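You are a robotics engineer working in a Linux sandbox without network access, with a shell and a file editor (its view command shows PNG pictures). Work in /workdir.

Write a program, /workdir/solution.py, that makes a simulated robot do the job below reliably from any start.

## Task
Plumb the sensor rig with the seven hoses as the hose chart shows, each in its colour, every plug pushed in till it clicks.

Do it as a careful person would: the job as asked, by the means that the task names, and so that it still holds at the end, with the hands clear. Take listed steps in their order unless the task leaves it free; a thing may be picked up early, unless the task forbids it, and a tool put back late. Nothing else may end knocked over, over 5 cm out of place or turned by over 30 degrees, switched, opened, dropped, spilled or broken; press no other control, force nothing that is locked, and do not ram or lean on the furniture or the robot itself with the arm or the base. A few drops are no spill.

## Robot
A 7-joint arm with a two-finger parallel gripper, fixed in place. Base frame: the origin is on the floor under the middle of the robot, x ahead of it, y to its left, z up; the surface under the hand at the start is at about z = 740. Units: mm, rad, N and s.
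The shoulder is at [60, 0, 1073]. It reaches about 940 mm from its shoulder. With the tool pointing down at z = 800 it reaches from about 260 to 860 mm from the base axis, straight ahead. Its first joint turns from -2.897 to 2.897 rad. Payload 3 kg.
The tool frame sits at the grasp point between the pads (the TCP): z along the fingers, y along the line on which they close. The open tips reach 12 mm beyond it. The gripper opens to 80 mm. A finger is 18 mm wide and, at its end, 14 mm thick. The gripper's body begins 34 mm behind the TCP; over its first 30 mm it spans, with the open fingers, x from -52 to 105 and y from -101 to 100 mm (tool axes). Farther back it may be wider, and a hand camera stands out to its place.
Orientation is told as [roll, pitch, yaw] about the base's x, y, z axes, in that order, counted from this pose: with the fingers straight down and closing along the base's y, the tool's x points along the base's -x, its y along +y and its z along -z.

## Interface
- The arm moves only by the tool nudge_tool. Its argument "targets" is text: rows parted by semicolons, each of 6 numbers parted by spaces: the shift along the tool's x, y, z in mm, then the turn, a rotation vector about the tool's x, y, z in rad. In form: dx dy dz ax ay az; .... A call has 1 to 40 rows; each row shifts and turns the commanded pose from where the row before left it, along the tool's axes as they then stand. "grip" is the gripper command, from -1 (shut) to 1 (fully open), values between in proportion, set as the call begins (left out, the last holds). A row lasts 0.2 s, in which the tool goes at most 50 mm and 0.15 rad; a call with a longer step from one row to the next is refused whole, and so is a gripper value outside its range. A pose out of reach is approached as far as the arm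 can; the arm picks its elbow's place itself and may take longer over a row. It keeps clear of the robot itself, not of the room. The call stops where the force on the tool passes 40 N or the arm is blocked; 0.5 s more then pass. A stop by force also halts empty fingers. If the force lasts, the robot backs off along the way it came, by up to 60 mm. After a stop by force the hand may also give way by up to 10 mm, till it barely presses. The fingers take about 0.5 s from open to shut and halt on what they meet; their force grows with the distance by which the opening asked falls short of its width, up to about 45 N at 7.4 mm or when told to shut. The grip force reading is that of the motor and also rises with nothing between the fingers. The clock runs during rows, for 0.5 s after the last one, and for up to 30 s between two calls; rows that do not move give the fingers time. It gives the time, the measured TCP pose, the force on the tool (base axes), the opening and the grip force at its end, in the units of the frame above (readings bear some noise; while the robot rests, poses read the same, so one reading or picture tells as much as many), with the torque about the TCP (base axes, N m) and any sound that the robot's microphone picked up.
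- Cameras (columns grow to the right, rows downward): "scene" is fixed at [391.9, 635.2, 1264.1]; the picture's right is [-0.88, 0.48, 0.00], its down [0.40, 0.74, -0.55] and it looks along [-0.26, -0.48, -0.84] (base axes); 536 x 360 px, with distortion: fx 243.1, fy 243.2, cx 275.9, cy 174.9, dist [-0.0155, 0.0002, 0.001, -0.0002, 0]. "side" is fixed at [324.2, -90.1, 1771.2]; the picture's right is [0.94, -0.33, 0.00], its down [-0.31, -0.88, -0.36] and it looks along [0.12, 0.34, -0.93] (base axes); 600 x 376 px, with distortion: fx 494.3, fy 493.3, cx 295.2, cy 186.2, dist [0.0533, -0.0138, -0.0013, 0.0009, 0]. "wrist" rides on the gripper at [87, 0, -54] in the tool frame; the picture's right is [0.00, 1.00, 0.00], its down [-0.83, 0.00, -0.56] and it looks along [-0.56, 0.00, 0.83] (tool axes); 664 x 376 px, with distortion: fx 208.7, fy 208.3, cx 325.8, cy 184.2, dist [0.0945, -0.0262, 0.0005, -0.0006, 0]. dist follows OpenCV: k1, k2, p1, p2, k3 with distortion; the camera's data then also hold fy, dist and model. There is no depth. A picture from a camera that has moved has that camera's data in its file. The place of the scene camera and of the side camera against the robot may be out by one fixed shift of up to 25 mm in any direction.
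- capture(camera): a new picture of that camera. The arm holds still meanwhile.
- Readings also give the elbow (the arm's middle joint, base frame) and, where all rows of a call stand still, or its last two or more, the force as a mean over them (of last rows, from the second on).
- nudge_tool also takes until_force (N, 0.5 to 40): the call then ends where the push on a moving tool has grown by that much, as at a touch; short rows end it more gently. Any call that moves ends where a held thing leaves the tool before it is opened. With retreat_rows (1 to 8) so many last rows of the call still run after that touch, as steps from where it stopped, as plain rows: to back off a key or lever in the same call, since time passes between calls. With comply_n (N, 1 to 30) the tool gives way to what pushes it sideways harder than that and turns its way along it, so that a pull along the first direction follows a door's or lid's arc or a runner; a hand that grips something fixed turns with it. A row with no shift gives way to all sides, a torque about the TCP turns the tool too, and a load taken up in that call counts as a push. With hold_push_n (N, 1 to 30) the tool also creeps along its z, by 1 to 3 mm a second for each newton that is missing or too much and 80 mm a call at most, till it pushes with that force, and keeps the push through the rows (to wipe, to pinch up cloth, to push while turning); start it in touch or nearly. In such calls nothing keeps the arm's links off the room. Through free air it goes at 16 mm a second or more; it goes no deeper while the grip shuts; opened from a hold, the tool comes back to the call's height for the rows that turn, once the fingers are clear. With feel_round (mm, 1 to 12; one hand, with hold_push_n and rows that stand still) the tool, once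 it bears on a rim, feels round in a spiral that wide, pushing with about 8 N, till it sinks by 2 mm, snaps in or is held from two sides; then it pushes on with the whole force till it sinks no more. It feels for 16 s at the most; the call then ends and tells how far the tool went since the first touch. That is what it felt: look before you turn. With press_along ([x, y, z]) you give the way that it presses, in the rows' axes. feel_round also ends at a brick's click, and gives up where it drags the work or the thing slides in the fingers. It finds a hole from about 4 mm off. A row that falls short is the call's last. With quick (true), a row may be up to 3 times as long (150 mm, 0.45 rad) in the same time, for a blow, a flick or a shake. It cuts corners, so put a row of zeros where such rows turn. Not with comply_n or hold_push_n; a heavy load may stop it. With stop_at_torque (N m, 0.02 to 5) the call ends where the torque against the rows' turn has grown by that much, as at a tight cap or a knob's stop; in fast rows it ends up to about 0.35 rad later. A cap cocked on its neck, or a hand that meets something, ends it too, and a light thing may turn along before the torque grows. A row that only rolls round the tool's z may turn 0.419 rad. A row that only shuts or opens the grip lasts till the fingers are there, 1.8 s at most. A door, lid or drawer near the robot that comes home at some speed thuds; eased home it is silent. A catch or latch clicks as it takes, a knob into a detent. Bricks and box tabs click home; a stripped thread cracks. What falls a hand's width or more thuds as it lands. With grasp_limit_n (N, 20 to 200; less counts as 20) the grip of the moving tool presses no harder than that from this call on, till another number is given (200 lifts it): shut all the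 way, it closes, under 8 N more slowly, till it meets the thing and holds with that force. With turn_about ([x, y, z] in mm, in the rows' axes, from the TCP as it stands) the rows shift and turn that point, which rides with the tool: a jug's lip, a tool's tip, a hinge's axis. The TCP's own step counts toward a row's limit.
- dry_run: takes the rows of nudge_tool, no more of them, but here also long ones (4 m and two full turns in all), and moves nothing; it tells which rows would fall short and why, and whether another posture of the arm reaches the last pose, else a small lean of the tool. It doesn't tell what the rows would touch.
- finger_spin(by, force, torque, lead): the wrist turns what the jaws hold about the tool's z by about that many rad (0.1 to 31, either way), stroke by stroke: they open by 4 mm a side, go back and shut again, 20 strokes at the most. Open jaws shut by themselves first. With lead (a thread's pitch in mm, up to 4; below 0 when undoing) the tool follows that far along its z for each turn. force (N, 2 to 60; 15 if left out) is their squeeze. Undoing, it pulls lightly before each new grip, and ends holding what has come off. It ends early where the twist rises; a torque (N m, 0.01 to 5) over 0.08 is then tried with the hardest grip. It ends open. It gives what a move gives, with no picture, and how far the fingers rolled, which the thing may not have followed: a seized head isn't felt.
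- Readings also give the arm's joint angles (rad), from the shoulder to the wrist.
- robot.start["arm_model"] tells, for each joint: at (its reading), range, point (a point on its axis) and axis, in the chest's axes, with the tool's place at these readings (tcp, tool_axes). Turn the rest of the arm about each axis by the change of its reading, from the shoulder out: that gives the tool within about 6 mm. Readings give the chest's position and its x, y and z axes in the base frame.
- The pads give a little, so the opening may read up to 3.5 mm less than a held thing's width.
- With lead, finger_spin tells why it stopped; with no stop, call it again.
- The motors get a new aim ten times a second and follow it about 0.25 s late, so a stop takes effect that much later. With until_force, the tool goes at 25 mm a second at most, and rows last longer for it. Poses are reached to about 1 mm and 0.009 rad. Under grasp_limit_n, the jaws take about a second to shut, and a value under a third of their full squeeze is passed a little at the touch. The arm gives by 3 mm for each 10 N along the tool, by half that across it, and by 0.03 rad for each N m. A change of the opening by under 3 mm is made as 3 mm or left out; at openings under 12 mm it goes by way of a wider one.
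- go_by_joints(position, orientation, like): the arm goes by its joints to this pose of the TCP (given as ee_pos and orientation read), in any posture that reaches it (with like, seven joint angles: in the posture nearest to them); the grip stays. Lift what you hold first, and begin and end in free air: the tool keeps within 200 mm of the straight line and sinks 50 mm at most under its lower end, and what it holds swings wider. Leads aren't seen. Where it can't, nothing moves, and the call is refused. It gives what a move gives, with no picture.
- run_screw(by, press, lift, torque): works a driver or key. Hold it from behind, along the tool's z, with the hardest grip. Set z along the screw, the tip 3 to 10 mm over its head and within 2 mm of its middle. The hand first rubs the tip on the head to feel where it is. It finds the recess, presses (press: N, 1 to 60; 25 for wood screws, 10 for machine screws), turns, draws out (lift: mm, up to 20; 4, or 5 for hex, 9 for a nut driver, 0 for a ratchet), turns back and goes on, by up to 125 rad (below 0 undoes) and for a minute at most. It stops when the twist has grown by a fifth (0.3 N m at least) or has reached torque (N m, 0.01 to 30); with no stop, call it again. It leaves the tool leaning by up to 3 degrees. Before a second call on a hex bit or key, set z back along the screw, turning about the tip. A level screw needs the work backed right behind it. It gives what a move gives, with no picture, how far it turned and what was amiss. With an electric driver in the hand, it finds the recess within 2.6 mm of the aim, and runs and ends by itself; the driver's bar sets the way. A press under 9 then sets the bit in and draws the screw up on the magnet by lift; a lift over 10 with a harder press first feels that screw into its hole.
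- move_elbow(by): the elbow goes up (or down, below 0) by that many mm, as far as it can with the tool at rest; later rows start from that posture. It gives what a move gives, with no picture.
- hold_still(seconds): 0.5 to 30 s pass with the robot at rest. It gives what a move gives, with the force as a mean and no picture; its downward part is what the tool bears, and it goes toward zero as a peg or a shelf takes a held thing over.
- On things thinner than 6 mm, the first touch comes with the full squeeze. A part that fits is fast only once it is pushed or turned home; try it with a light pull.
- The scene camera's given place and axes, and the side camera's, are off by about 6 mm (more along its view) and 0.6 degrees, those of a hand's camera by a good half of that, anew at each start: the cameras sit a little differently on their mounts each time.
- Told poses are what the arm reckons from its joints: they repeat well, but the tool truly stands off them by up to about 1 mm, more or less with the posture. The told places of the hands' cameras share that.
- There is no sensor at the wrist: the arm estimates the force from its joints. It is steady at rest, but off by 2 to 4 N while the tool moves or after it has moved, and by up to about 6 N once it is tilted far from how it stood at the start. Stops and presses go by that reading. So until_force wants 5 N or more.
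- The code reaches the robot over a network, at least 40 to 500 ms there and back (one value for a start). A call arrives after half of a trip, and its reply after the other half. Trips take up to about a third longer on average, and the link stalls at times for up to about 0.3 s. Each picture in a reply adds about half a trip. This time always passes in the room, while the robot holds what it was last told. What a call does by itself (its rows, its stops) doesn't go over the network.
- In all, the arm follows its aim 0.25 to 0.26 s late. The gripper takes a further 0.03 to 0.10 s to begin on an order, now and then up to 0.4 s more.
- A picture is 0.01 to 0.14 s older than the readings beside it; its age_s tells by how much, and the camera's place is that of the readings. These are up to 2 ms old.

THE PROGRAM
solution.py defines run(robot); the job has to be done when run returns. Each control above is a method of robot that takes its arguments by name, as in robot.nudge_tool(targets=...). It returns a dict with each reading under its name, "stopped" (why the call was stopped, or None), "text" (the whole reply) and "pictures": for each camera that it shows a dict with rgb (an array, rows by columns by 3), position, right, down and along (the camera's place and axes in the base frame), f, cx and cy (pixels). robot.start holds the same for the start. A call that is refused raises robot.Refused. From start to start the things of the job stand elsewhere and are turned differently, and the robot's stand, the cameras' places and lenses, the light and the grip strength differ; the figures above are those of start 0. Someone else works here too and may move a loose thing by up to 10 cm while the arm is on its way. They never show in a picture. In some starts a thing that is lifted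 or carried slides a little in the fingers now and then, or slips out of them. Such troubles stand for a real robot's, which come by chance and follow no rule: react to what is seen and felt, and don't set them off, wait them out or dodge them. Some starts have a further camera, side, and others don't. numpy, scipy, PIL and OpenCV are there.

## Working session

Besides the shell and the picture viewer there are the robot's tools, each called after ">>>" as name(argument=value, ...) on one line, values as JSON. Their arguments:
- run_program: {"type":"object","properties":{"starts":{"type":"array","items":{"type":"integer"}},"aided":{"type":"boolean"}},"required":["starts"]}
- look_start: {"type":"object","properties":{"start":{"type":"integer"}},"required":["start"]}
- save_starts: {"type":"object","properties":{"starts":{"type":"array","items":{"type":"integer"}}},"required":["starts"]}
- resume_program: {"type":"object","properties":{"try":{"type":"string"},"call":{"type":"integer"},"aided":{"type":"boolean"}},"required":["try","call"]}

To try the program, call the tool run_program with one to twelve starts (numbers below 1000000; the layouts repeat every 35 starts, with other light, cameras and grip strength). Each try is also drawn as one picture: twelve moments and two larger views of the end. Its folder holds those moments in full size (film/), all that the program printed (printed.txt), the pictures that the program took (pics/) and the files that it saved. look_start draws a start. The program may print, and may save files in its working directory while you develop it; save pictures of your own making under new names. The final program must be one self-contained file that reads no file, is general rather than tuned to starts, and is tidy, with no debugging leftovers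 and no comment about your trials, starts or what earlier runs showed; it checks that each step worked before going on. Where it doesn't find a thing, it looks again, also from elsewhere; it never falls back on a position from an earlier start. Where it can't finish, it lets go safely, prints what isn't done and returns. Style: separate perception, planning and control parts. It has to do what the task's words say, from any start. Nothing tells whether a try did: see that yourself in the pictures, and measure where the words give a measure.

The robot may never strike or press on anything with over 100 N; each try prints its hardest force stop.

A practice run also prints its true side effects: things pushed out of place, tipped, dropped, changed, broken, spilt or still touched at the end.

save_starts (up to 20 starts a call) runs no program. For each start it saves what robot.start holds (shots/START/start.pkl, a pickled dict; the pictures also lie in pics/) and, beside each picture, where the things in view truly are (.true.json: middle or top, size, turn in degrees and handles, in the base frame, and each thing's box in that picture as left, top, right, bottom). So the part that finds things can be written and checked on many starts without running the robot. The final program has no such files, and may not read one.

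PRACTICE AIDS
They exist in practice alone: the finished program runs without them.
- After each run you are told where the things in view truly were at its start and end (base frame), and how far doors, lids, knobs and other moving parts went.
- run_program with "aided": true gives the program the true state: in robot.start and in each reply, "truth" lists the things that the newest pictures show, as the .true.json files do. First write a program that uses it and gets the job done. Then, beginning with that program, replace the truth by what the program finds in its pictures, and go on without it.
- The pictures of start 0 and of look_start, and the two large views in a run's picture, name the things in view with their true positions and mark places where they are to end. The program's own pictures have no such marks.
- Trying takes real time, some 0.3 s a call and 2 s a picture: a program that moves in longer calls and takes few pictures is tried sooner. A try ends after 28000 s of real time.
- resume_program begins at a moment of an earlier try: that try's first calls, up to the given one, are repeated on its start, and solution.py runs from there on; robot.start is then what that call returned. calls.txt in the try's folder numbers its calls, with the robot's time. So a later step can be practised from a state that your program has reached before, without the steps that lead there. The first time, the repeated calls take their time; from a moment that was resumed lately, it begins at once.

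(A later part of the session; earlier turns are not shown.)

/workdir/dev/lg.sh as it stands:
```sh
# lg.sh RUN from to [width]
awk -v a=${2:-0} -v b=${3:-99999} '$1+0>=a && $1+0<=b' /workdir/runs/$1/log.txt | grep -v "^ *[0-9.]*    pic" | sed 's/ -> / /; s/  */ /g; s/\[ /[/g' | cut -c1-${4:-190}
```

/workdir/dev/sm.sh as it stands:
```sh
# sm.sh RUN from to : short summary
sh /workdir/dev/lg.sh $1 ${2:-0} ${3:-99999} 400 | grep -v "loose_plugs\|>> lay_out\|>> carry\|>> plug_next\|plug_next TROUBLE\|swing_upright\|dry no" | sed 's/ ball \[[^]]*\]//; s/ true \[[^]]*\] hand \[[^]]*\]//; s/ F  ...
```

```bash
cd /workdir; sh dev/sm.sh 016_start19 | cut -c1-300; sh dev/sm.sh 016_start10 | cut -c1-300
```

```text
 68.8 pick Plug([-42 -282 14] h92 r0 s0.76)
 80.3 >> insert [G  h129 t20))] call 50 | sight slide -1.9 y 0.0 0.50 p0.92 pic 15 | g -0.5 48) tilt 26 | f True 1.1 1.9 tilt 22 | CLICK t1
 130.3 pick Plug([23 -346 14] h239 r0 s1.00)
 138.0 >> insert [F  h129 t25))] call 92 | sight slide -0.4 y 0.4 0.60 p0.91 pic 20 | g -0.6 44) tilt 22 | f True 1.5 2.0 tilt 19 | CLICK t5
 189.6 pick Plug([-132 -287 14] h94 r0 s0.74)
 207.1 >> insert [H  h349 t15))] call 137 | sight slide -0.2 y 1.0 0.49 p0.92 pic 25 | g 0.6 42) tilt 31 | f True 0.8 0.6 -0.9 -0.1 1.0 2.8 tilt 29
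 257.3 push_home False tilt 23 F [-2.1 3.9 5.7] 20@26 23@26 22@26 22@26 24@26 24@26 25@25 23@25 25@25 27@25 28@25 26@25 28@25 6@26 | sight slide -3.1 y -1.1 0.43 p0.92 pic 26
 269.8 insert TROUBLE a pose was out of reach Pose([104 -210 110] h348 t14)
 269.8 plan_set_down Plug([-70 -308 14] h303 r0 s0.00)
 277.9 set_down None
 299.8 pick Plug([-67 -294 14] h283 r0 s1.00)
 316.3 >> insert [H  h129 t20))] call 214 | sight slide -1.5 y 0.1 0.50 p0.92 pic 31 | g -0.7 48) tilt 13 | f True 2.0 tilt 13 | CLICK t4
 361.3 pick Plug([8 -377 14] h209 r0 s1.00)
 368.5 >> insert [V  h119 t20))] call 254 | sight slide 10.8 y -0.5 0.48 p0.93 pic 36
 389.8 gauge_tip False - - -  45) tilt 27 | sight slide 6.6 y 0.9 0.51 p0.92 pic 37
 411.1 gauge_tip False - - -  45) tilt 27 | sight slide -2.2 y -0.0 0.55 p0.93 pic 38
 432.6 gauge_tip False - - -  45) tilt 27
 434.0 insert TROUBLE the plug did not click into port V Pose([3 -17 125] h119 t20)
 434.0 plan_set_down Plug([-84 -292 14] h209 r0 s0.00)
 443.3 set_down None
 462.3 pick Plug([-59 -278 14] h247 r0 s1.00)
 470.1 >> insert [V  h119 t30))] call 323 | sight slide 0.1 y 0.5 0.44 p0.88 pic 43 | g 1.8 23) tilt 29 | f True 0.2 1.4 0.4 0.6 0.3 1.9 tilt 31 | CLICK t1
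 519.0 pick TROUBLE the blue plug cannot be reached Pose([-145 233 203] h193 t-12)
 528.0 pick TROUBLE the blue plug cannot be reached Pose([-103 258 203] h147 t-12)
 536.1 pick TROUBLE the blue plug cannot be reached Pose([-146 233 203] h193 t-12)
 544.8 pick TROUBLE the blue plug cannot be reached Pose([-103 258 203] h148 t-12)
 553.1 pick TROUBLE the blue plug cannot be reached Pose([-145 234 203] h193 t-12)
 560.9 pick TROUBLE the blue plug cannot be reached Pose([-106 232 203] h192 t-12)
 581.7 pick Plug([-201 214 14] h270 r0 s0.98)
 599.9 >> insert [C  h99 t20))] call 522 | sight slide -1.5 y 0.3 0.73 p0.92 pic 60 | g -0.2 46) tilt 25 | f False 1.0 1.1 -0.6 1.1 -0.3 1.5 -0.2 -0.7 -0.7 tilt 20 | sight slide -0.0 y 0.6 0.73 p0.92 pic 61 | g -0.8 50) tilt 22 | f True 1.8 2.2 tilt 18 | CLICK t2
 685.3 pick Plug([-89 -266 14] h193 r0 s0.97)
 692.1 >> insert [2  h89 t25))] call 595 | sight slide -2.4 y -0.0 0.64 p0.91 pic 66 | g -0.4 43) tilt 22 | f False 1.4 -0.2 0.2 1.1 0.0 1.6 -0.5 -0.5 -0.4 tilt 20 | sight slide -0.1 y 0.4 0.67 p0.93 pic 67 | g -0.6 47) tilt 20 | f True 1.8 tilt 18 | CLICK t5
 786.9 pick Plug([-129 214 14] h269 r0 s0.98)
 806.5 >> insert [B  h79 t15))] call 676 | sight slide -2.1 y 1.0 0.89 p0.93 pic 72 | g -2.1 54) tilt 30 | f False 0.4 1.0 1.3 0.7 0.4 1.0 1.2 1.6 1.5 tilt 31 | sight slide 0.0 y -0.3 0.85 p0.92 pic 73 | g 1.0 50) tilt 31 | f False 0.4 0.5 0.3 0.6 0.1 -0.3 -0.3 0.0 0.4 tilt 28 | sight slide 0.1 y 0.
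 934.3 insert TROUBLE the plug did not click into port B Pose([26 -179 90] h80 t15)
 934.3 plan_set_down Plug([-72 -293 14] h80 r0 s0.00)
 943.0 set_down None
 960.8 pick Plug([-68 -290 14] h101 r0 s0.95)
 972.0 >> insert [B  h79 t15))] call 801 | sight slide -1.3 y 0.8 0.81 p0.93 pic 79 | g -1.0 49) tilt 15 | f True 0.4 1.4 0.1 1.1 0.5 2.2 tilt 13
1026.6 push_home False tilt 7 F [-1.8 9.8 31.8] 12@25 19@25 21@24 23@24 22@24 27@24 25@23 26@23 25@23 28@23 26@22 27@22 30@23 29@2
1028.0 #846 Pose([30 -168 67] h79 t11) F [6.1, -1.1, -12.2] 11.9  | sight slide 0.5 y 0.2 0.67 p0.92 pic 80
1048.1 gauge_tip False - - -  75) tilt 9 | sight slide -0.0 y 0.3 0.65 p0.91 pic 81 | g - - -0.2 56) tilt 9
1100.3 Traceback (most recent call last):
 File "solution.py", line 1352, in run
 try: _run(_R(robot))
 ~~~~^^^^^^^^^^^
 File "solution.py", line 1256, in run
 plumber.plumb(colour, ports)
 ~~~~~~~~~~~~~^^^^^^^^^^^^^^^
 File "solution.py", line 1245, in plumb
 self.plug_next(colour, ports)
 ~~~~~~~~~~~~~~^^^^^^^^^^^^^^^
 File "solution.py", line 1288, in w
 try: r=fn(*a,**k)
 ~~^^^^^^^^
 File "solution.py", line 1217, in plug_next
 self.insert(name, insertion)
 ~~~~~~~~~~~^^^^^^^^^^^^^^^^^
 File "solution.py", line 1288, in w
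 try: r=fn(*a,**k)
 ~~^^^^^^^^
 File "solution.py", line 1188, in insert
 if self.gauge_tip(port, camera, facing, side) and self.f(port, facing):
 ~~~~~~~~~~~~~~^^^^^^^^^^^^^^
 File "solution.py", line 1320, in w
 try: r=fn(s,*a)
 ~~^^^^^^
 File "solution.py", line 1154, in f
 depth = self.touch(self.holding, point, facing, 2.5, 5)
 File "solution.py", line 1314, in _tc
 r=_touch(s,*a); _S['t'].append('-' if r is None else '%.1f'%r); return r
 File "solution.py", line 1133, in touch
 if arm.feel(pose.shifted(UP * -below), speed=5, force=6):
 ~~~~~~~~^^^^^^^^^^^^^^^^^^^^^^^^^^^^^^^^^^^^^^^^^^^^^
 File "solution.py", line 838, in feel
 return not self._send(self._rows(poses, speed * 0.2, 0.05), poses[-1].position, until_force=force, **options)
 ~~~~~~~~~~^^^^^^^^^^^^^^^^^^^^^^^^^^^^^^^^^^^^^^^^^^^^^^^^^^^^^^^^^^^^^^^^^^^^^^^^^^^^^^^^^^^^^^^^
 File "solution.py", line 823, in _send
 self.reading = self.robot.nudge_tool(targets=self._text(rows[first:first + 40]), **options)
 ~~~~~~~~~~~~~~~~~~~~~^^^^^^^^^^^^^^^^^^^^^^^^^^^^^^^^^^^^^^^^^^^^^^^^^^^^^^^
 File "solution.py", line 1342, in w
 if r['time_s']>_S['cap']: raise _Cap
 ^^^^^^^^^^
<run_path>._Cap


 82.8 pick Plug([9 -281 15] h85 r0 s0.82)
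 94.9 >> insert [G  h128 t30))] call 50 | sight slide -0.3 y 1.4 0.49 p0.90 pic 15 | g 0.2 34) tilt 25 | f False 1.4 1.2 -0.3 -0.1 0.1 1.2 1.0 -0.2 -0.2 tilt 22 | sight slide -1.0 y -0.3 0.50 p0.91 pic 16 | g -1.2 43) tilt 22 | f True 2.1 tilt 18 | CLICK t3
 197.4 pick Plug([56 -358 15] h260 r0 s1.00)
 206.0 >> insert [F  h128 t20))] call 122 | sight slide -0.9 y 0.9 0.56 p0.91 pic 21 | g 0.8 41) tilt 27 | f True 0.3 0.9 -0.3 0.2 0.4 2.8 tilt 26 | CLICK t3
 280.9 pick Plug([-81 -273 15] h84 r0 s1.00)
 300.8 >> insert [H  h348 t20))] call 176 | sight slide -2.1 y 0.5 0.48 p0.91 pic 26 | g -1.0 50) tilt 25 | f True 0.3 0.2 1.7 0.4 0.5 0.4 0.2 2.0 tilt 26 | CLICK t1
 429.9 pick TROUBLE the grasp missed the barrel Pose([44 59 56] h213 t-36)
 623.8 pick TROUBLE the grasp missed the barrel Pose([82 -233 15] h267 t15)
 764.9 pick Plug([76 -244 23] h259 r-45 s0.74)
 764.9 plan_set_down Plug([-26 -333 15] h228 r0 s0.00)
 774.1 set_down None
 796.4 pick Plug([-30 -327 15] h240 r0 s1.00)
 804.9 >> insert [V  h118 t20))] call 394 | sight slide -2.3 y -0.4 0.46 p0.91 pic 74 | g -0.2 46) tilt 26 | f False 0.9 1.2 0.3 1.5 0.2 1.7 0.0 0.1 0.9 tilt 28 | sight slide 3.6 y -2.0 0.45 p0.93 pic 75
 876.7 gauge_tip False - - -  46) tilt 27 | sight slide 2.3 y -0.4 0.48 p0.92 pic 76 | g - - 3.0 18) tilt 30 | f True - tilt 30
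 913.8 push_home False tilt 22 F [-0.6 0.7 12.8] 13@20
 915.4 insert TROUBLE the plug did not click into port V Pose([-2 11 89] h118 t20)
 915.4 plan_set_down Plug([-50 -308 15] h218 r0 s0.00)
 920.7 #465 Pose([-41 -300 68] h217 t-70) F [-2.0, 0.2, 1.1] 11.3 stopped in row 21: the arm was blocked; the comma
 920.7 set_down TROUBLE stopped in row 21: the arm was blocked; the comma
 926.3 unfold None
1099.1 pick Plug([-30 -293 15] h191 r0 s1.00)
1101.2 Traceback (most recent call last):
 File "solution.py", line 1352, in run
 try: _run(_R(robot))
 ~~~~^^^^^^^^^^^
 File "solution.py", line 1256, in run
 plumber.plumb(colour, ports)
 ~~~~~~~~~~~~~^^^^^^^^^^^^^^^
 File "solution.py", line 1245, in plumb
 self.plug_next(colour, ports)
 ~~~~~~~~~~~~~~^^^^^^^^^^^^^^^
 File "solution.py", line 1288, in w
 try: r=fn(*a,**k)
 ~~^^^^^^^^
 File "solution.py", line 1220, in plug_next
 self.carry(insertion, anchor)
 ~~~~~~~~~~^^^^^^^^^^^^^^^^^^^
 File "solution.py", line 1288, in w
 try: r=fn(*a,**k)
 ~~^^^^^^^^
 File "solution.py", line 1080, in carry
 arm.move(here.shifted(UP * 30 - 10 * unit(outset)), speed=80)
 ~~~~~~~~^^^^^^^^^^^^^^^^^^^^^^^^^^^^^^^^^^^^^^^^^^^^^^^^^^^^^
 File "solution.py", line 842, in move
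 ran = self._send(self._rows(poses, speed * 0.2, 0.14), poses[-1].position, **options)
 File "solution.py", line 823, in _send
 self.reading = self.robot.nudge_tool(targets=self._text(rows[first:first + 40]), **options)
 ~~~~~~~~~~~~~~~~~~~~~^^^^^^^^^^^^^^^^^^^^^^^^^^^^^^^^^^^^^^^^^^^^^^^^^^^^^^^
 File "solution.py", line 1342, in w
 if r['time_s']>_S['cap']: raise _Cap
 ^^^^^^^^^^
<run_path>._Cap
```

```bash
cd /workdir && wc -l src/*.py && cat src/a_head.py src/b_see.py
```

```text
  187 src/a_head.py
  337 src/b_see.py
  234 src/c_plan.py
  148 src/d_arm.py
  351 src/e_job.py
   29 src/x_collect.py
   97 src/x_log.py
 1383 total
"""Plumb the sensor rig with the seven hoses of the hose chart.

A lying plug is taken by its barrel with the hand leaning back over the hose. At its port the
slanted tip is slid over the rim until it drops into the hole; the hand goes on, which swings the
plug upright between the pads, and then pushes it home. The far end of the hose is laid out on a
free spot beside the rig, from where it is plugged in the same way.

Units are mm, rad and N, in the robot's base frame unless a name says otherwise.
"""
import itertools
from dataclasses import dataclass, replace

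import cv2
import numpy as np
from scipy.optimize import brentq, least_squares, minimize
from scipy.spatial import ConvexHull
from scipy.spatial.transform import Rotation

# ======================================================================================
# The job and the shapes of its parts
# ======================================================================================

CHART = (("white", "FG"), ("white", "HV"), ("blue", "4A"), ("yellow", "2C"),
         ("red", "1B"), ("green", "3D"), ("white", "PE"))

# The rig's frame: x to its back, y to its left, z up, with the origin on the bench under port V.
PORTS = {"1": (32, 38, 55), "2": (32, -38, 55), "3": (-32, 38, 55), "4": (-32, -38, 55),
         "V": (0, 0, 55), "A": (28, -119.3, 45), "B": (28, -175.4, 45),
         "C": (-30, -119.3, 45), "D": (-30, -175.4, 45), "P": (107.6, 46, 69),
         "E": (107.6, -26, 59), "F": (107.6, -74, 59), "G": (107.6, -136.2, 59),
         "H": (107.6, -184.3, 59)}
# Boxes of the rig as x from, x to, y from, y to, top.
BLOCKS = ((-81, 140, -217, 106, 12), (-65, 54, -62, 62, 40), (-65, 51, -200, -94, 30),
          (70, 127, -205, -115, 44), (70, 127, -93, -7, 44), (69, 128, 16, 92, 54),
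          (-21, 5, 62, 106, 41))
BENCH_Z = 740.0
MAT = 8.0

# A plug is measured from the middle of its coloured barrel; its tip ends in a ball.
BARREL_RADIUS, BARREL_HALF, TIP, BALL = 6.5, 12.0, 22.0, 2.6
# The edges of one half of a plug seen from its side, from (along, across) to (along, across).
PLUG_EDGES = np.array([[(21.8, 0), (21, 1.7)], [(19, 2.6), (13.5, 2.6)], [(12.4, 0), (12.4, 2)], [(12.4, 3.8), (12.2, 5.6)],
                       [(11, 6.5), (4, 6.5)], [(3, 6.5), (-11, 6.5)], [(-12.2, 5.8), (-12.4, 4.5)],
                       [(-12.4, 3), (-12.4, 0)], [(-13.5, 3.9), (-19, 3)], [(-20.2, 2), (-20.2, 0)]])

UP = np.array([0.0, 0.0, 1.0])
deg = np.radians


# ======================================================================================
# Geometry
# ======================================================================================

def unit(vector):
    return np.asarray(vector, float) / np.linalg.norm(vector)


def level(heading):
    """The level unit vector with this heading."""
    return np.array([np.cos(heading), np.sin(heading), 0.0])


def heading_of(vector):
    return np.arctan2(vector[1], vector[0])


def wrap(angle):
    return (angle + np.pi) % (2 * np.pi) - np.pi


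def tool_axes(heading, tilt):
    """The tool's axes with the camera's side towards `heading` and lowered by `tilt`."""
    ahead = level(heading)
    x = ahead * np.cos(tilt) - UP * np.sin(tilt)
    z = -UP * np.cos(tilt) - ahead * np.sin(tilt)
    return np.column_stack([x, np.cross(z, x), z])


@dataclass
class Pose:
    """A pose of the tool whose fingers close along a level line."""
    position: np.ndarray
    heading: float
    tilt: float

    @property
    def axes(self):
        return tool_axes(self.heading, self.tilt)

    def to_base(self, points):
        return points @ self.axes.T + self.position

    def to_tool(self, points):
        return (points - self.position) @ self.axes

    def shifted(self, shift):
        return replace(self, position=self.position + shift)

    def at_height(self, z):
        return self.shifted(UP * (z - self.position[2]))

    @staticmethod
    def placing(point_in_tool, point, heading, tilt):
        """The pose that brings a point of the tool to a point of the room."""
        return Pose(point - tool_axes(heading, tilt) @ point_in_tool, heading, tilt)


@dataclass
class Rig:
    origin: np.ndarray
    yaw: float

    @property
    def axes(self):
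        return Rotation.from_euler("z", self.yaw).as_matrix()

    def to_base(self, points):
        return np.asarray(points, float) @ self.axes.T + self.origin

    def to_rig(self, points):
        return (np.asarray(points, float) - self.origin) @ self.axes

    def port(self, name):
        return self.to_base(PORTS[name])

    def floor(self, points):
        """The height of the bench or of the rig's blocks under points."""
        x, y, _ = np.moveaxis(self.to_rig(points), -1, 0)
        tops = [top * ((x > x0) & (x < x1) & (y > y0) & (y < y1)) for x0, x1, y0, y1, top in BLOCKS]
        return self.origin[2] + np.max(tops, axis=0)


@dataclass
class Plug:
    """The middle of a plug's barrel and the direction of its tip."""
    centre: np.ndarray
    axis: np.ndarray
    score: float = 0.0


@dataclass
class Hold:
    """How a plug sits in the hand: the middle of its barrel in the tool's frame, and the angle
    by which the hand leans back over the hose from standing square on the plug."""
    centre: np.ndarray
    lean: float

    @property
    def axis(self):
        return np.array([np.cos(self.lean), 0.0, np.sin(self.lean)])

    @property
    def ball(self):
        return self.centre + (TIP - BALL) * self.axis

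    @property
    def pivot(self):
        """The plug turns about the point where it leaves the pads at their rear edge."""
        return self.centre - self.axis * min(BARREL_HALF, (self.centre[0] + 8) / max(0.05, self.axis[0]))

    def turned_to(self, ball):
        """The hold after the plug has turned between the pads till its tip is at this point."""
        way = ball - self.pivot
        turned = Hold(np.zeros(3), np.arctan2(way[2], way[0]))
        return replace(turned, centre=ball - turned.ball)


def prism(profile, y_from, y_to):
    return np.array([(x, y, z) for x, z in profile for y in (y_from, y_to)], float)


def finger_corners(opening):
    """Corner points of the two fingers in the tool's frame."""
    half = opening / 2
    finger = np.vstack([prism([(-9, 12), (9, 12)], half, half + 14), prism([(-11, -34), (11, -34)], half, half + 36)])
    return [finger, finger * [1, -1, 1]]


HAND = (prism([(21, -34), (-21, -34), (32, -95), (-32, -95), (32, -126), (-32, -126)], -102, 102),
        prism([(-52, -45), (-20, -45), (-52, -95), (-20, -95)], -23, 23),
        prism([(97, -47), (77, -61), (90, -80), (110, -66)], -22, 22),
        prism([(90, -63), (93, -72), (28, -92), (30, -101)], -10, 10),
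        np.array([55 * level(angle) + [0, 0, z] for angle in deg(np.arange(0, 360, 45)) for z in (-126, -320)]))
PALM_EDGE = np.array([(x, y, z) for x, z in ((22, -33), (22, -45), (-21, -33)) for y in range(-100, 101, 10)], float)
SHOULDER = np.array([60.0, 0.0, 1073.0])
CAMERA, CAMERA_LOOKS = np.array([87.0, 0.0, -54.0]), np.array([-0.56, 0.0, 0.83])

# ======================================================================================
# Perception
# ======================================================================================

class View:
    """A picture with its camera.

    `error` is the camera's shift and turn on its mount, `gains` undo its colour cast, and
    `covers` are the corner points of the bodies that ride in front of it.
    """

    def __init__(self, picture, error=np.zeros(6), gains=np.ones(3), covers=()):
        self.picture, self.gains, self.covers = picture, gains, covers
        self.rgb = picture["rgb"]
        self._likeness = {}
        u, _, vt = np.linalg.svd(np.column_stack([picture[k] for k in ("right", "down", "along")]))
        self.told_axes = u @ vt
        self.focal = np.array([picture["f"], picture.get("fy", picture["f"])])
        self.middle = np.array([picture["cx"], picture["cy"]])
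        self.lens = picture.get("dist", [0.0] * 5)
        self.correct(error)

    def correct(self, error):
        self.position = np.array(self.picture["position"], float) + self.told_axes @ error[:3]
        self.axes = self.told_axes @ Rotation.from_rotvec(error[3:]).as_matrix()

    def project(self, points):
        """Pixels of points (..., 3); what lies behind the camera lands far outside the picture."""
        local = (points - self.position) @ self.axes
        depth = np.maximum(local[..., 2], 1.0)
        x, y = local[..., 0] / depth, local[..., 1] / depth
        r2 = x * x + y * y
        k1, k2, p1, p2, k3 = self.lens[:5]
        gain = 1 + r2 * (k1 + r2 * (k2 + r2 * k3))
        pixels = np.stack([x * gain + 2 * p1 * x * y + p2 * (r2 + 2 * x * x),
                           y * gain + 2 * p2 * x * y + p1 * (r2 + 2 * y * y)], -1)
        pixels = pixels * self.focal + self.middle
        pixels[r2 > 3.3] = -1000.0
        return pixels

    def shows(self, points, border=0):
        pixels = self.project(points)
        size = np.array(self.rgb.shape[1::-1])
        return np.all((pixels >= border) & (pixels <= size - 1 - border), axis=-1)

    def sample(self, image, points, outside=0.0):
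        """Values of an image of this view at the pixels of points (..., 3)."""
        pixels = self.project(points).astype(np.float32)
        rows = pixels.reshape(-1, pixels.shape[-2], 2)
        values = cv2.remap(image, rows, None, cv2.INTER_LINEAR, borderValue=outside)
        return values.reshape(pixels.shape[:-1] + image.shape[2:])

    def likeness(self, colour):
        """An image that is about 1 higher on a hose of this colour than around it; NaN if covered."""
        if colour not in self._likeness:
            rgb = cv2.GaussianBlur(self.rgb * self.gains, (0, 0), 0.6).astype(np.float32)
            r, g, b = np.moveaxis(rgb / (rgb.max(-1, keepdims=True) + 10), -1, 0)
            if colour == "white":
                image = np.log(rgb.min(-1) + 25) / 0.35
            else:
                image = {"red": (r - g - (g - b).clip(0)) / 0.55, "yellow": (np.minimum(r, g) - b - 0.1) / 0.45,
                         "blue": (b - g - 0.04) / 0.4, "green": (g - np.maximum(r, b)) / 0.42}[colour].clip(0, 1.1)
            for corners in self.covers:
                pixels = self.project(corners).astype(np.int32)
                cv2.fillConvexPoly(image, cv2.convexHull(pixels[pixels[:, 0] > -1000]), float("nan"))
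            self._likeness[colour] = image
        return self._likeness[colour]

    def colour_at(self, colour, points):
        return self.sample(self.likeness(colour), points, np.nan)


def level_grid(centre, half_x, half_y, step):
    """Points (rows along y, columns along x, 3) of a level rectangle."""
    x, y = np.meshgrid(np.arange(-half_x, half_x + step / 2, step),
                       np.arange(-half_y, half_y + step / 2, step))
    return np.stack([x, y, np.zeros_like(x)], -1) + centre


def find_rig(view):
    """Search a view for the pattern of the orange port caps; gives (caps matched, rig)."""
    step, pad = 3.0, 80
    red, green, blue = np.moveaxis(view.rgb.astype(np.float32), -1, 0)
    orange = np.minimum(red - green, 2.5 * (green - blue) + 10).clip(0) / (red + green + blue + 40)
    grid = level_grid(np.array([540.0, 0.0, BENCH_Z]), 450, 750, step)
    caps = {}
    for height in {port[2] for port in PORTS.values()}:
        seen = cv2.GaussianBlur(view.sample(orange, grid + UP * height), (0, 0), 1.3)
        spots = cv2.GaussianBlur(cv2.morphologyEx(seen, cv2.MORPH_TOPHAT, np.ones((9, 9))), (0, 0), 1)
        caps[height] = np.pad(((spots - 0.01) / 0.05).clip(0, 1), pad)
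    rows, columns = grid.shape[:2]
    best = (0.0, None)
    for yaw in deg(np.arange(-180, 180, 2.0)):
        votes = np.zeros((rows, columns), np.float32)
        for x, y, height in Rig(np.zeros(3), yaw).to_base(list(PORTS.values())):
            row, column = round(y / step) + pad, round(x / step) + pad
            votes += caps[round(height, 1)][row:row + rows, column:column + columns]
        _, score, _, (column, row) = cv2.minMaxLoc(cv2.GaussianBlur(votes, (0, 0), 1))
        if score > best[0]:
            best = (score, Rig(grid[row, column], yaw))
    return best


def match_port(view, guess, reach):
    """Find an empty port's ring within `reach` of a guess; gives (likeness, place on its level)."""
    step, half = 0.4, 6.4
    if not view.shows(guess[None], 8)[0]:
        return 0.0, guess
    radius = np.linalg.norm(level_grid(np.zeros(3), half, half, step), axis=-1)
    ring = cv2.GaussianBlur((radius > 3.2).astype(np.float32), (0, 0), 1.3)
    warmth = view.rgb[..., 0].astype(np.float32) - view.rgb[..., 2]
    patch = view.sample(warmth, level_grid(guess, reach + half, reach + half, step))
    scores = cv2.matchTemplate(patch, ring, cv2.TM_CCOEFF_NORMED, mask=(radius < 6.2).astype(np.float32))
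    scores = np.nan_to_num(scores, posinf=0, neginf=0)
    _, score, _, (column, row) = cv2.minMaxLoc(scores)
    if min(row, column) == 0 or max(row, column) == len(scores) - 1:
        return 0.0, guess

    def peak(before, after):
        return 0.5 * (before - after) / min(before - 2 * score + after, -1e-6)

    x = column + peak(scores[row, column - 1], scores[row, column + 1])
    y = row + peak(scores[row - 1, column], scores[row + 1, column])
    return score, guess + np.array([x * step - reach, y * step - reach, 0.0])


def fit_rig(views, rig, error, free_camera, names=tuple(PORTS)):
    """Refine the rig's pose, and the camera's mounting if free, from the empty ports in the views.

    Gives (rig, camera error, number of sightings that agree).
    """
    values = np.r_[rig.origin, rig.yaw, error]
    first = values.copy()
    slack = np.r_[30, 30, 0.15, 0.2, 8, 8, 8, 0.02, 0.02, 0.02]
    if not free_camera:
        slack[2], slack[4:] = 0.01, slack[4:] * 1e-4
    agreeing = 0
    for reach in (16.0, 6.0, 4.0):
        sightings = []
        for view in views:
            view.correct(values[4:])
            found = {name: match_port(view, Rig(values[:3], values[3]).port(name), reach) for name in names}
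            found = {name: place for name, (score, place) in found.items() if score > 0.75}
            if found:
                pixels = view.project(np.array(list(found.values())))
                sightings.append((view, np.array([PORTS[name] for name in found]), pixels))
        if not sightings:
            return rig, error, 0

        def misfit(scaled):
            trial = first + scaled * slack
            misses = []
            for view, ports, pixels in sightings:
                view.correct(trial[4:])
                misses.append((view.project(Rig(trial[:3], trial[3]).to_base(ports)) - pixels).ravel())
            return np.r_[np.concatenate(misses), 0.4 * scaled]

        result = least_squares(misfit, (values - first) / slack, loss="soft_l1", f_scale=0.5)
        values = first + result.x * slack
        agreeing = int(np.sum(np.linalg.norm(result.fun[:-10].reshape(-1, 2), axis=1) < 1.5))
    return Rig(values[:3], values[3]), values[4:], agreeing


def colour_gains(views, rig):
    """The factors that make the top of the rig's grey block read neutral."""
    top = rig.to_base(level_grid(UP * BLOCKS[1][4], 50, 50, 5))
    pixels = np.concatenate([view.sample(view.rgb, top)[view.shows(top)] for view in views])
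    grey = np.median(pixels, axis=0)
    return grey.mean() / grey


def known_mean(values, axis=None, unknown=np.nan):
    """The mean of the values that are not NaN."""
    known = np.isfinite(values)
    count = known.sum(axis)
    return np.where(count > 0, np.where(known, values, 0).sum(axis) / np.maximum(count, 1), unknown)


def barrel_outline(plug, eye, grow):
    """Points on the outline of a barrel, enlarged by `grow`, as seen from `eye`.

    Gives four rows: the two sides, then the end at the tip and the end at the hose.
    """
    ray = unit(plug.centre - eye)
    side = unit(np.cross(plug.axis, ray))
    bulge = np.cross(plug.axis, side) * np.sign(plug.axis @ ray)
    along = np.outer(np.linspace(-9.5, 9.5, 6), plug.axis)
    angles = deg([-58, -48, -38, 38, 48, 58])
    radius, half = BARREL_RADIUS + grow, BARREL_HALF + grow
    end = half * plug.axis + radius * (np.outer(np.sin(angles), side) + np.outer(np.cos(angles), bulge))
    return plug.centre + np.stack([along + radius * side, along - radius * side, end, -end])


def outline_contrasts(view, colour, plug, width):
    """How much more of the colour lies inside than outside the four parts of a plug's outline."""
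    rings = np.stack([barrel_outline(plug, view.position, grow) for grow in (-width, width)])
    inner, outer = view.colour_at(colour, rings)
    return known_mean((inner - outer).clip(-0.5, 1.5), axis=1)


def outline_match(views, colour, plug, width):
    return known_mean(np.array([outline_contrasts(view, colour, plug, width) for view in views]), 0, 0.0).mean()


def barrel_score(views, colour, plug):
    """How well the views show an evenly coloured barrel, set off all round, at this place."""
    scores = []
    for view in views:
        inside = view.colour_at(colour, np.concatenate([barrel_outline(plug, view.position, g) for g in (-3, -5.5)]))
        around = view.colour_at(colour, barrel_outline(plug, view.position, 2.5))
        if np.isfinite(inside).all() and np.isfinite(around).mean() > 0.7:
            dimmest, brightest = np.percentile(inside, [15, 85])
            set_off = min(1.0, dimmest - np.nanpercentile(around, 75))
            scores.append(set_off - max(0.0, brightest - dimmest - 0.6))
    return float(np.mean(scores)) if scores else 0.0


def hose_behind(views, colour, plug):
    """How clearly a hose leaves the end of the plug that is taken for its rear."""
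    scores = []
    for view in views:
        side = unit(np.cross(plug.axis, plug.centre - view.position))
        behind = plug.centre - np.outer([24, 27, 30, 33, 36], plug.axis)
        fan = view.colour_at(colour, behind[:, None] + np.outer(np.arange(-9, 9.1, 1.5), side))
        scores.append(known_mean(fan[:, 2:-2].max(axis=1) - np.median(fan, axis=1)))
    return known_mean(np.array(scores), unknown=0.0)


def fit_plug(views, colour, guess, rests_at=None):
    """Fit a plug to its outlines in the views, lying flat at the height `rests_at` if that is given."""
    def plug_at(values):
        rise, z = (0.0, rests_at) if rests_at is not None else (values[3] / 12, values[4])
        return Plug(np.r_[values[:2], z], level(values[2] / 12) * np.cos(rise) + UP * np.sin(rise))

    values = np.r_[guess.centre[:2], 12 * heading_of(guess.axis), 12 * np.arcsin(guess.axis[2]), guess.centre[2]]
    values = values[:3 if rests_at is not None else 5]
    for width in (2.2, 1.2):
        simplex = values + np.vstack([np.zeros(len(values)), np.eye(len(values)) * width])
        values = minimize(lambda trial: -outline_match(views, colour, plug_at(trial), width), values,
                          method="Nelder-Mead", options={"initial_simplex": simplex, "xatol": 0.1, "fatol": 0.003}).x
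    plug = plug_at(values)
    return replace(plug, score=barrel_score(views, colour, plug))


def barrel_kernels(angle, step):
    """Averaging kernels for three strips inside a flat barrel and four strips around it."""
    grid = level_grid(np.zeros(3), 20, 20, step)
    along, across = grid @ level(angle), grid @ level(angle + np.pi / 2)

    def strip(along_at, along_half, across_at, across_half):
        weights = ((along_half - np.abs(along - along_at)) / step + 0.5).clip(0, 1)
        weights *= ((across_half - np.abs(across - across_at)) / step + 0.5).clip(0, 1)
        return (weights / weights.sum()).astype(np.float32)

    return ([strip(0, 9, offset, 1.5) for offset in (-3.7, 0, 3.7)],
            [strip(0, 9, offset, 1.5) for offset in (-10, 10)]
            + [(strip(end, 2, -6, 1.5) + strip(end, 2, 6, 1.5)) / 2 for end in (-17.5, 17.5)])


def barrel_guesses(views, colour, rig, centre, reach, heights):
    """Rough places of barrels around a point, the likeliest first."""
    step = 2.0
    angles = deg(np.arange(0, 180, 15))
    kernels = [barrel_kernels(angle, step) for angle in angles]
    grid = level_grid(centre * [1, 1, 0], reach + 20, reach + 20, step)
    scores = np.zeros((len(heights), len(angles)) + grid.shape[:2], np.float32)
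    for i, height in enumerate(heights):
        maps = [view.colour_at(colour, grid + UP * height) for view in views]
        seen = [cv2.erode(np.isfinite(m).astype(np.uint8), np.ones((11, 11)), borderValue=0) for m in maps]
        for image, valid in zip(maps, seen):
            image = np.nan_to_num(image, nan=float(known_mean(image, unknown=0.0)))
            for j, (inside, around) in enumerate(kernels):
                contrast = (np.min([cv2.filter2D(image, -1, kernel) for kernel in inside], axis=0)
                            - np.max([cv2.filter2D(image, -1, kernel) for kernel in around], axis=0))
                scores[i, j] += contrast.clip(-0.3, 1) * valid
        scores[i] /= np.maximum(np.sum(seen, axis=0), 1 if len(heights) < 3 else 2)
        scores[i][:, rig.floor(grid) > height - 3] = 0
    best = scores.max(axis=(0, 1))
    guesses = []
    while len(guesses) < 10:
        _, score, _, (column, row) = cv2.minMaxLoc(best)
        if score < 0.25:
            break
        i, j = np.unravel_index(scores[:, :, row, column].argmax(), scores.shape[:2])
        guesses.append(Plug(grid[row, column] + UP * heights[i], level(angles[j]), score))
        cv2.circle(best, (column, row), 6, 0.0, -1)
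    return guesses


def rest_plug(views, colour, guess, rig):
    """Fit a loose plug; one that is about level with the bench or a mat is taken to lie flat on it."""
    heights = rig.origin[2] + BARREL_RADIUS + np.array([0.0, MAT])
    if guess.centre[2] > heights[1] + 1:
        guess = fit_plug(views, colour, guess)
        if guess.centre[2] > heights[1] + 6:
            return guess
    return max((fit_plug(views, colour, guess, height) for height in heights),
               key=lambda plug: outline_match(views, colour, plug, 1.2))


def loose_plugs(views, colour, rig, centre, reach, on_rig):
    """The plugs of a colour that lie within `reach` of a point."""
    heights = rig.origin[2] + BARREL_RADIUS + MAT * np.arange(9 if on_rig else 2)
    plugs = []
    for guess in barrel_guesses(views, colour, rig, centre, reach, heights):
        if all(np.linalg.norm(guess.centre - other.centre) > 18 for other in plugs):
            plug = rest_plug(views, colour, guess, rig)
            plug = max(plug, replace(plug, axis=-plug.axis), key=lambda facing: hose_behind(views, colour, facing))
            grounded = -4 < plug.centre[2] - BARREL_RADIUS - rig.floor(plug.centre) < 40
            if (plug.score > 0.55 and grounded and abs(plug.axis[2]) < 0.85
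                    and (colour != "white" or hose_behind(views, colour, plug) > 0.35)
                    and all(np.linalg.norm(plug.centre - other.centre) > 12 for other in plugs)):
                plugs.append(plug)
    return plugs


def fit_held(view, plug, across):
    """Slide a held plug along its axis and `across` it until its edges lie on those in the view.

    In the hand's shade a plug may be darker or lighter than what is behind it, so any step in
    colour counts.
    """
    ends = np.array([PLUG_EDGES, PLUG_EDGES * [1, -1]]).reshape(-1, 2, 2)
    way = ends[:, 1] - ends[:, 0]
    normals = way[:, ::-1] * [1, -1] / np.linalg.norm(way, axis=1, keepdims=True)
    points = ends[:, :1] + way[:, None] * np.linspace(0, 1, 5)[:, None]
    image = cv2.GaussianBlur(np.log(view.rgb.astype(np.float32) + 15), (0, 0), 0.8)
    plane = np.array([plug.axis, across])
    best = np.zeros(2)
    for reach, step in (((13, 2.5), 0.5), ((0.6, 0.6), 0.1)):
        offsets = best + level_grid(np.zeros(3), *reach, step).reshape(-1, 3)[:, :2]
        sides = [view.sample(image, plug.centre + (offsets[:, None] + (points + side * normals[:, None]).reshape(-1, 2)) @ plane)
                 for side in (-0.6, 0.6)]
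        steps = (sides[0] - sides[1]).reshape(len(offsets), *points.shape[:2], 3).mean(axis=2)
        scores = np.tanh(np.linalg.norm(steps, axis=-1) / 0.5).mean(axis=1)
        best = offsets[scores.argmax()]
    return Plug(plug.centre + best @ plane, plug.axis, float(scores.max()))
```

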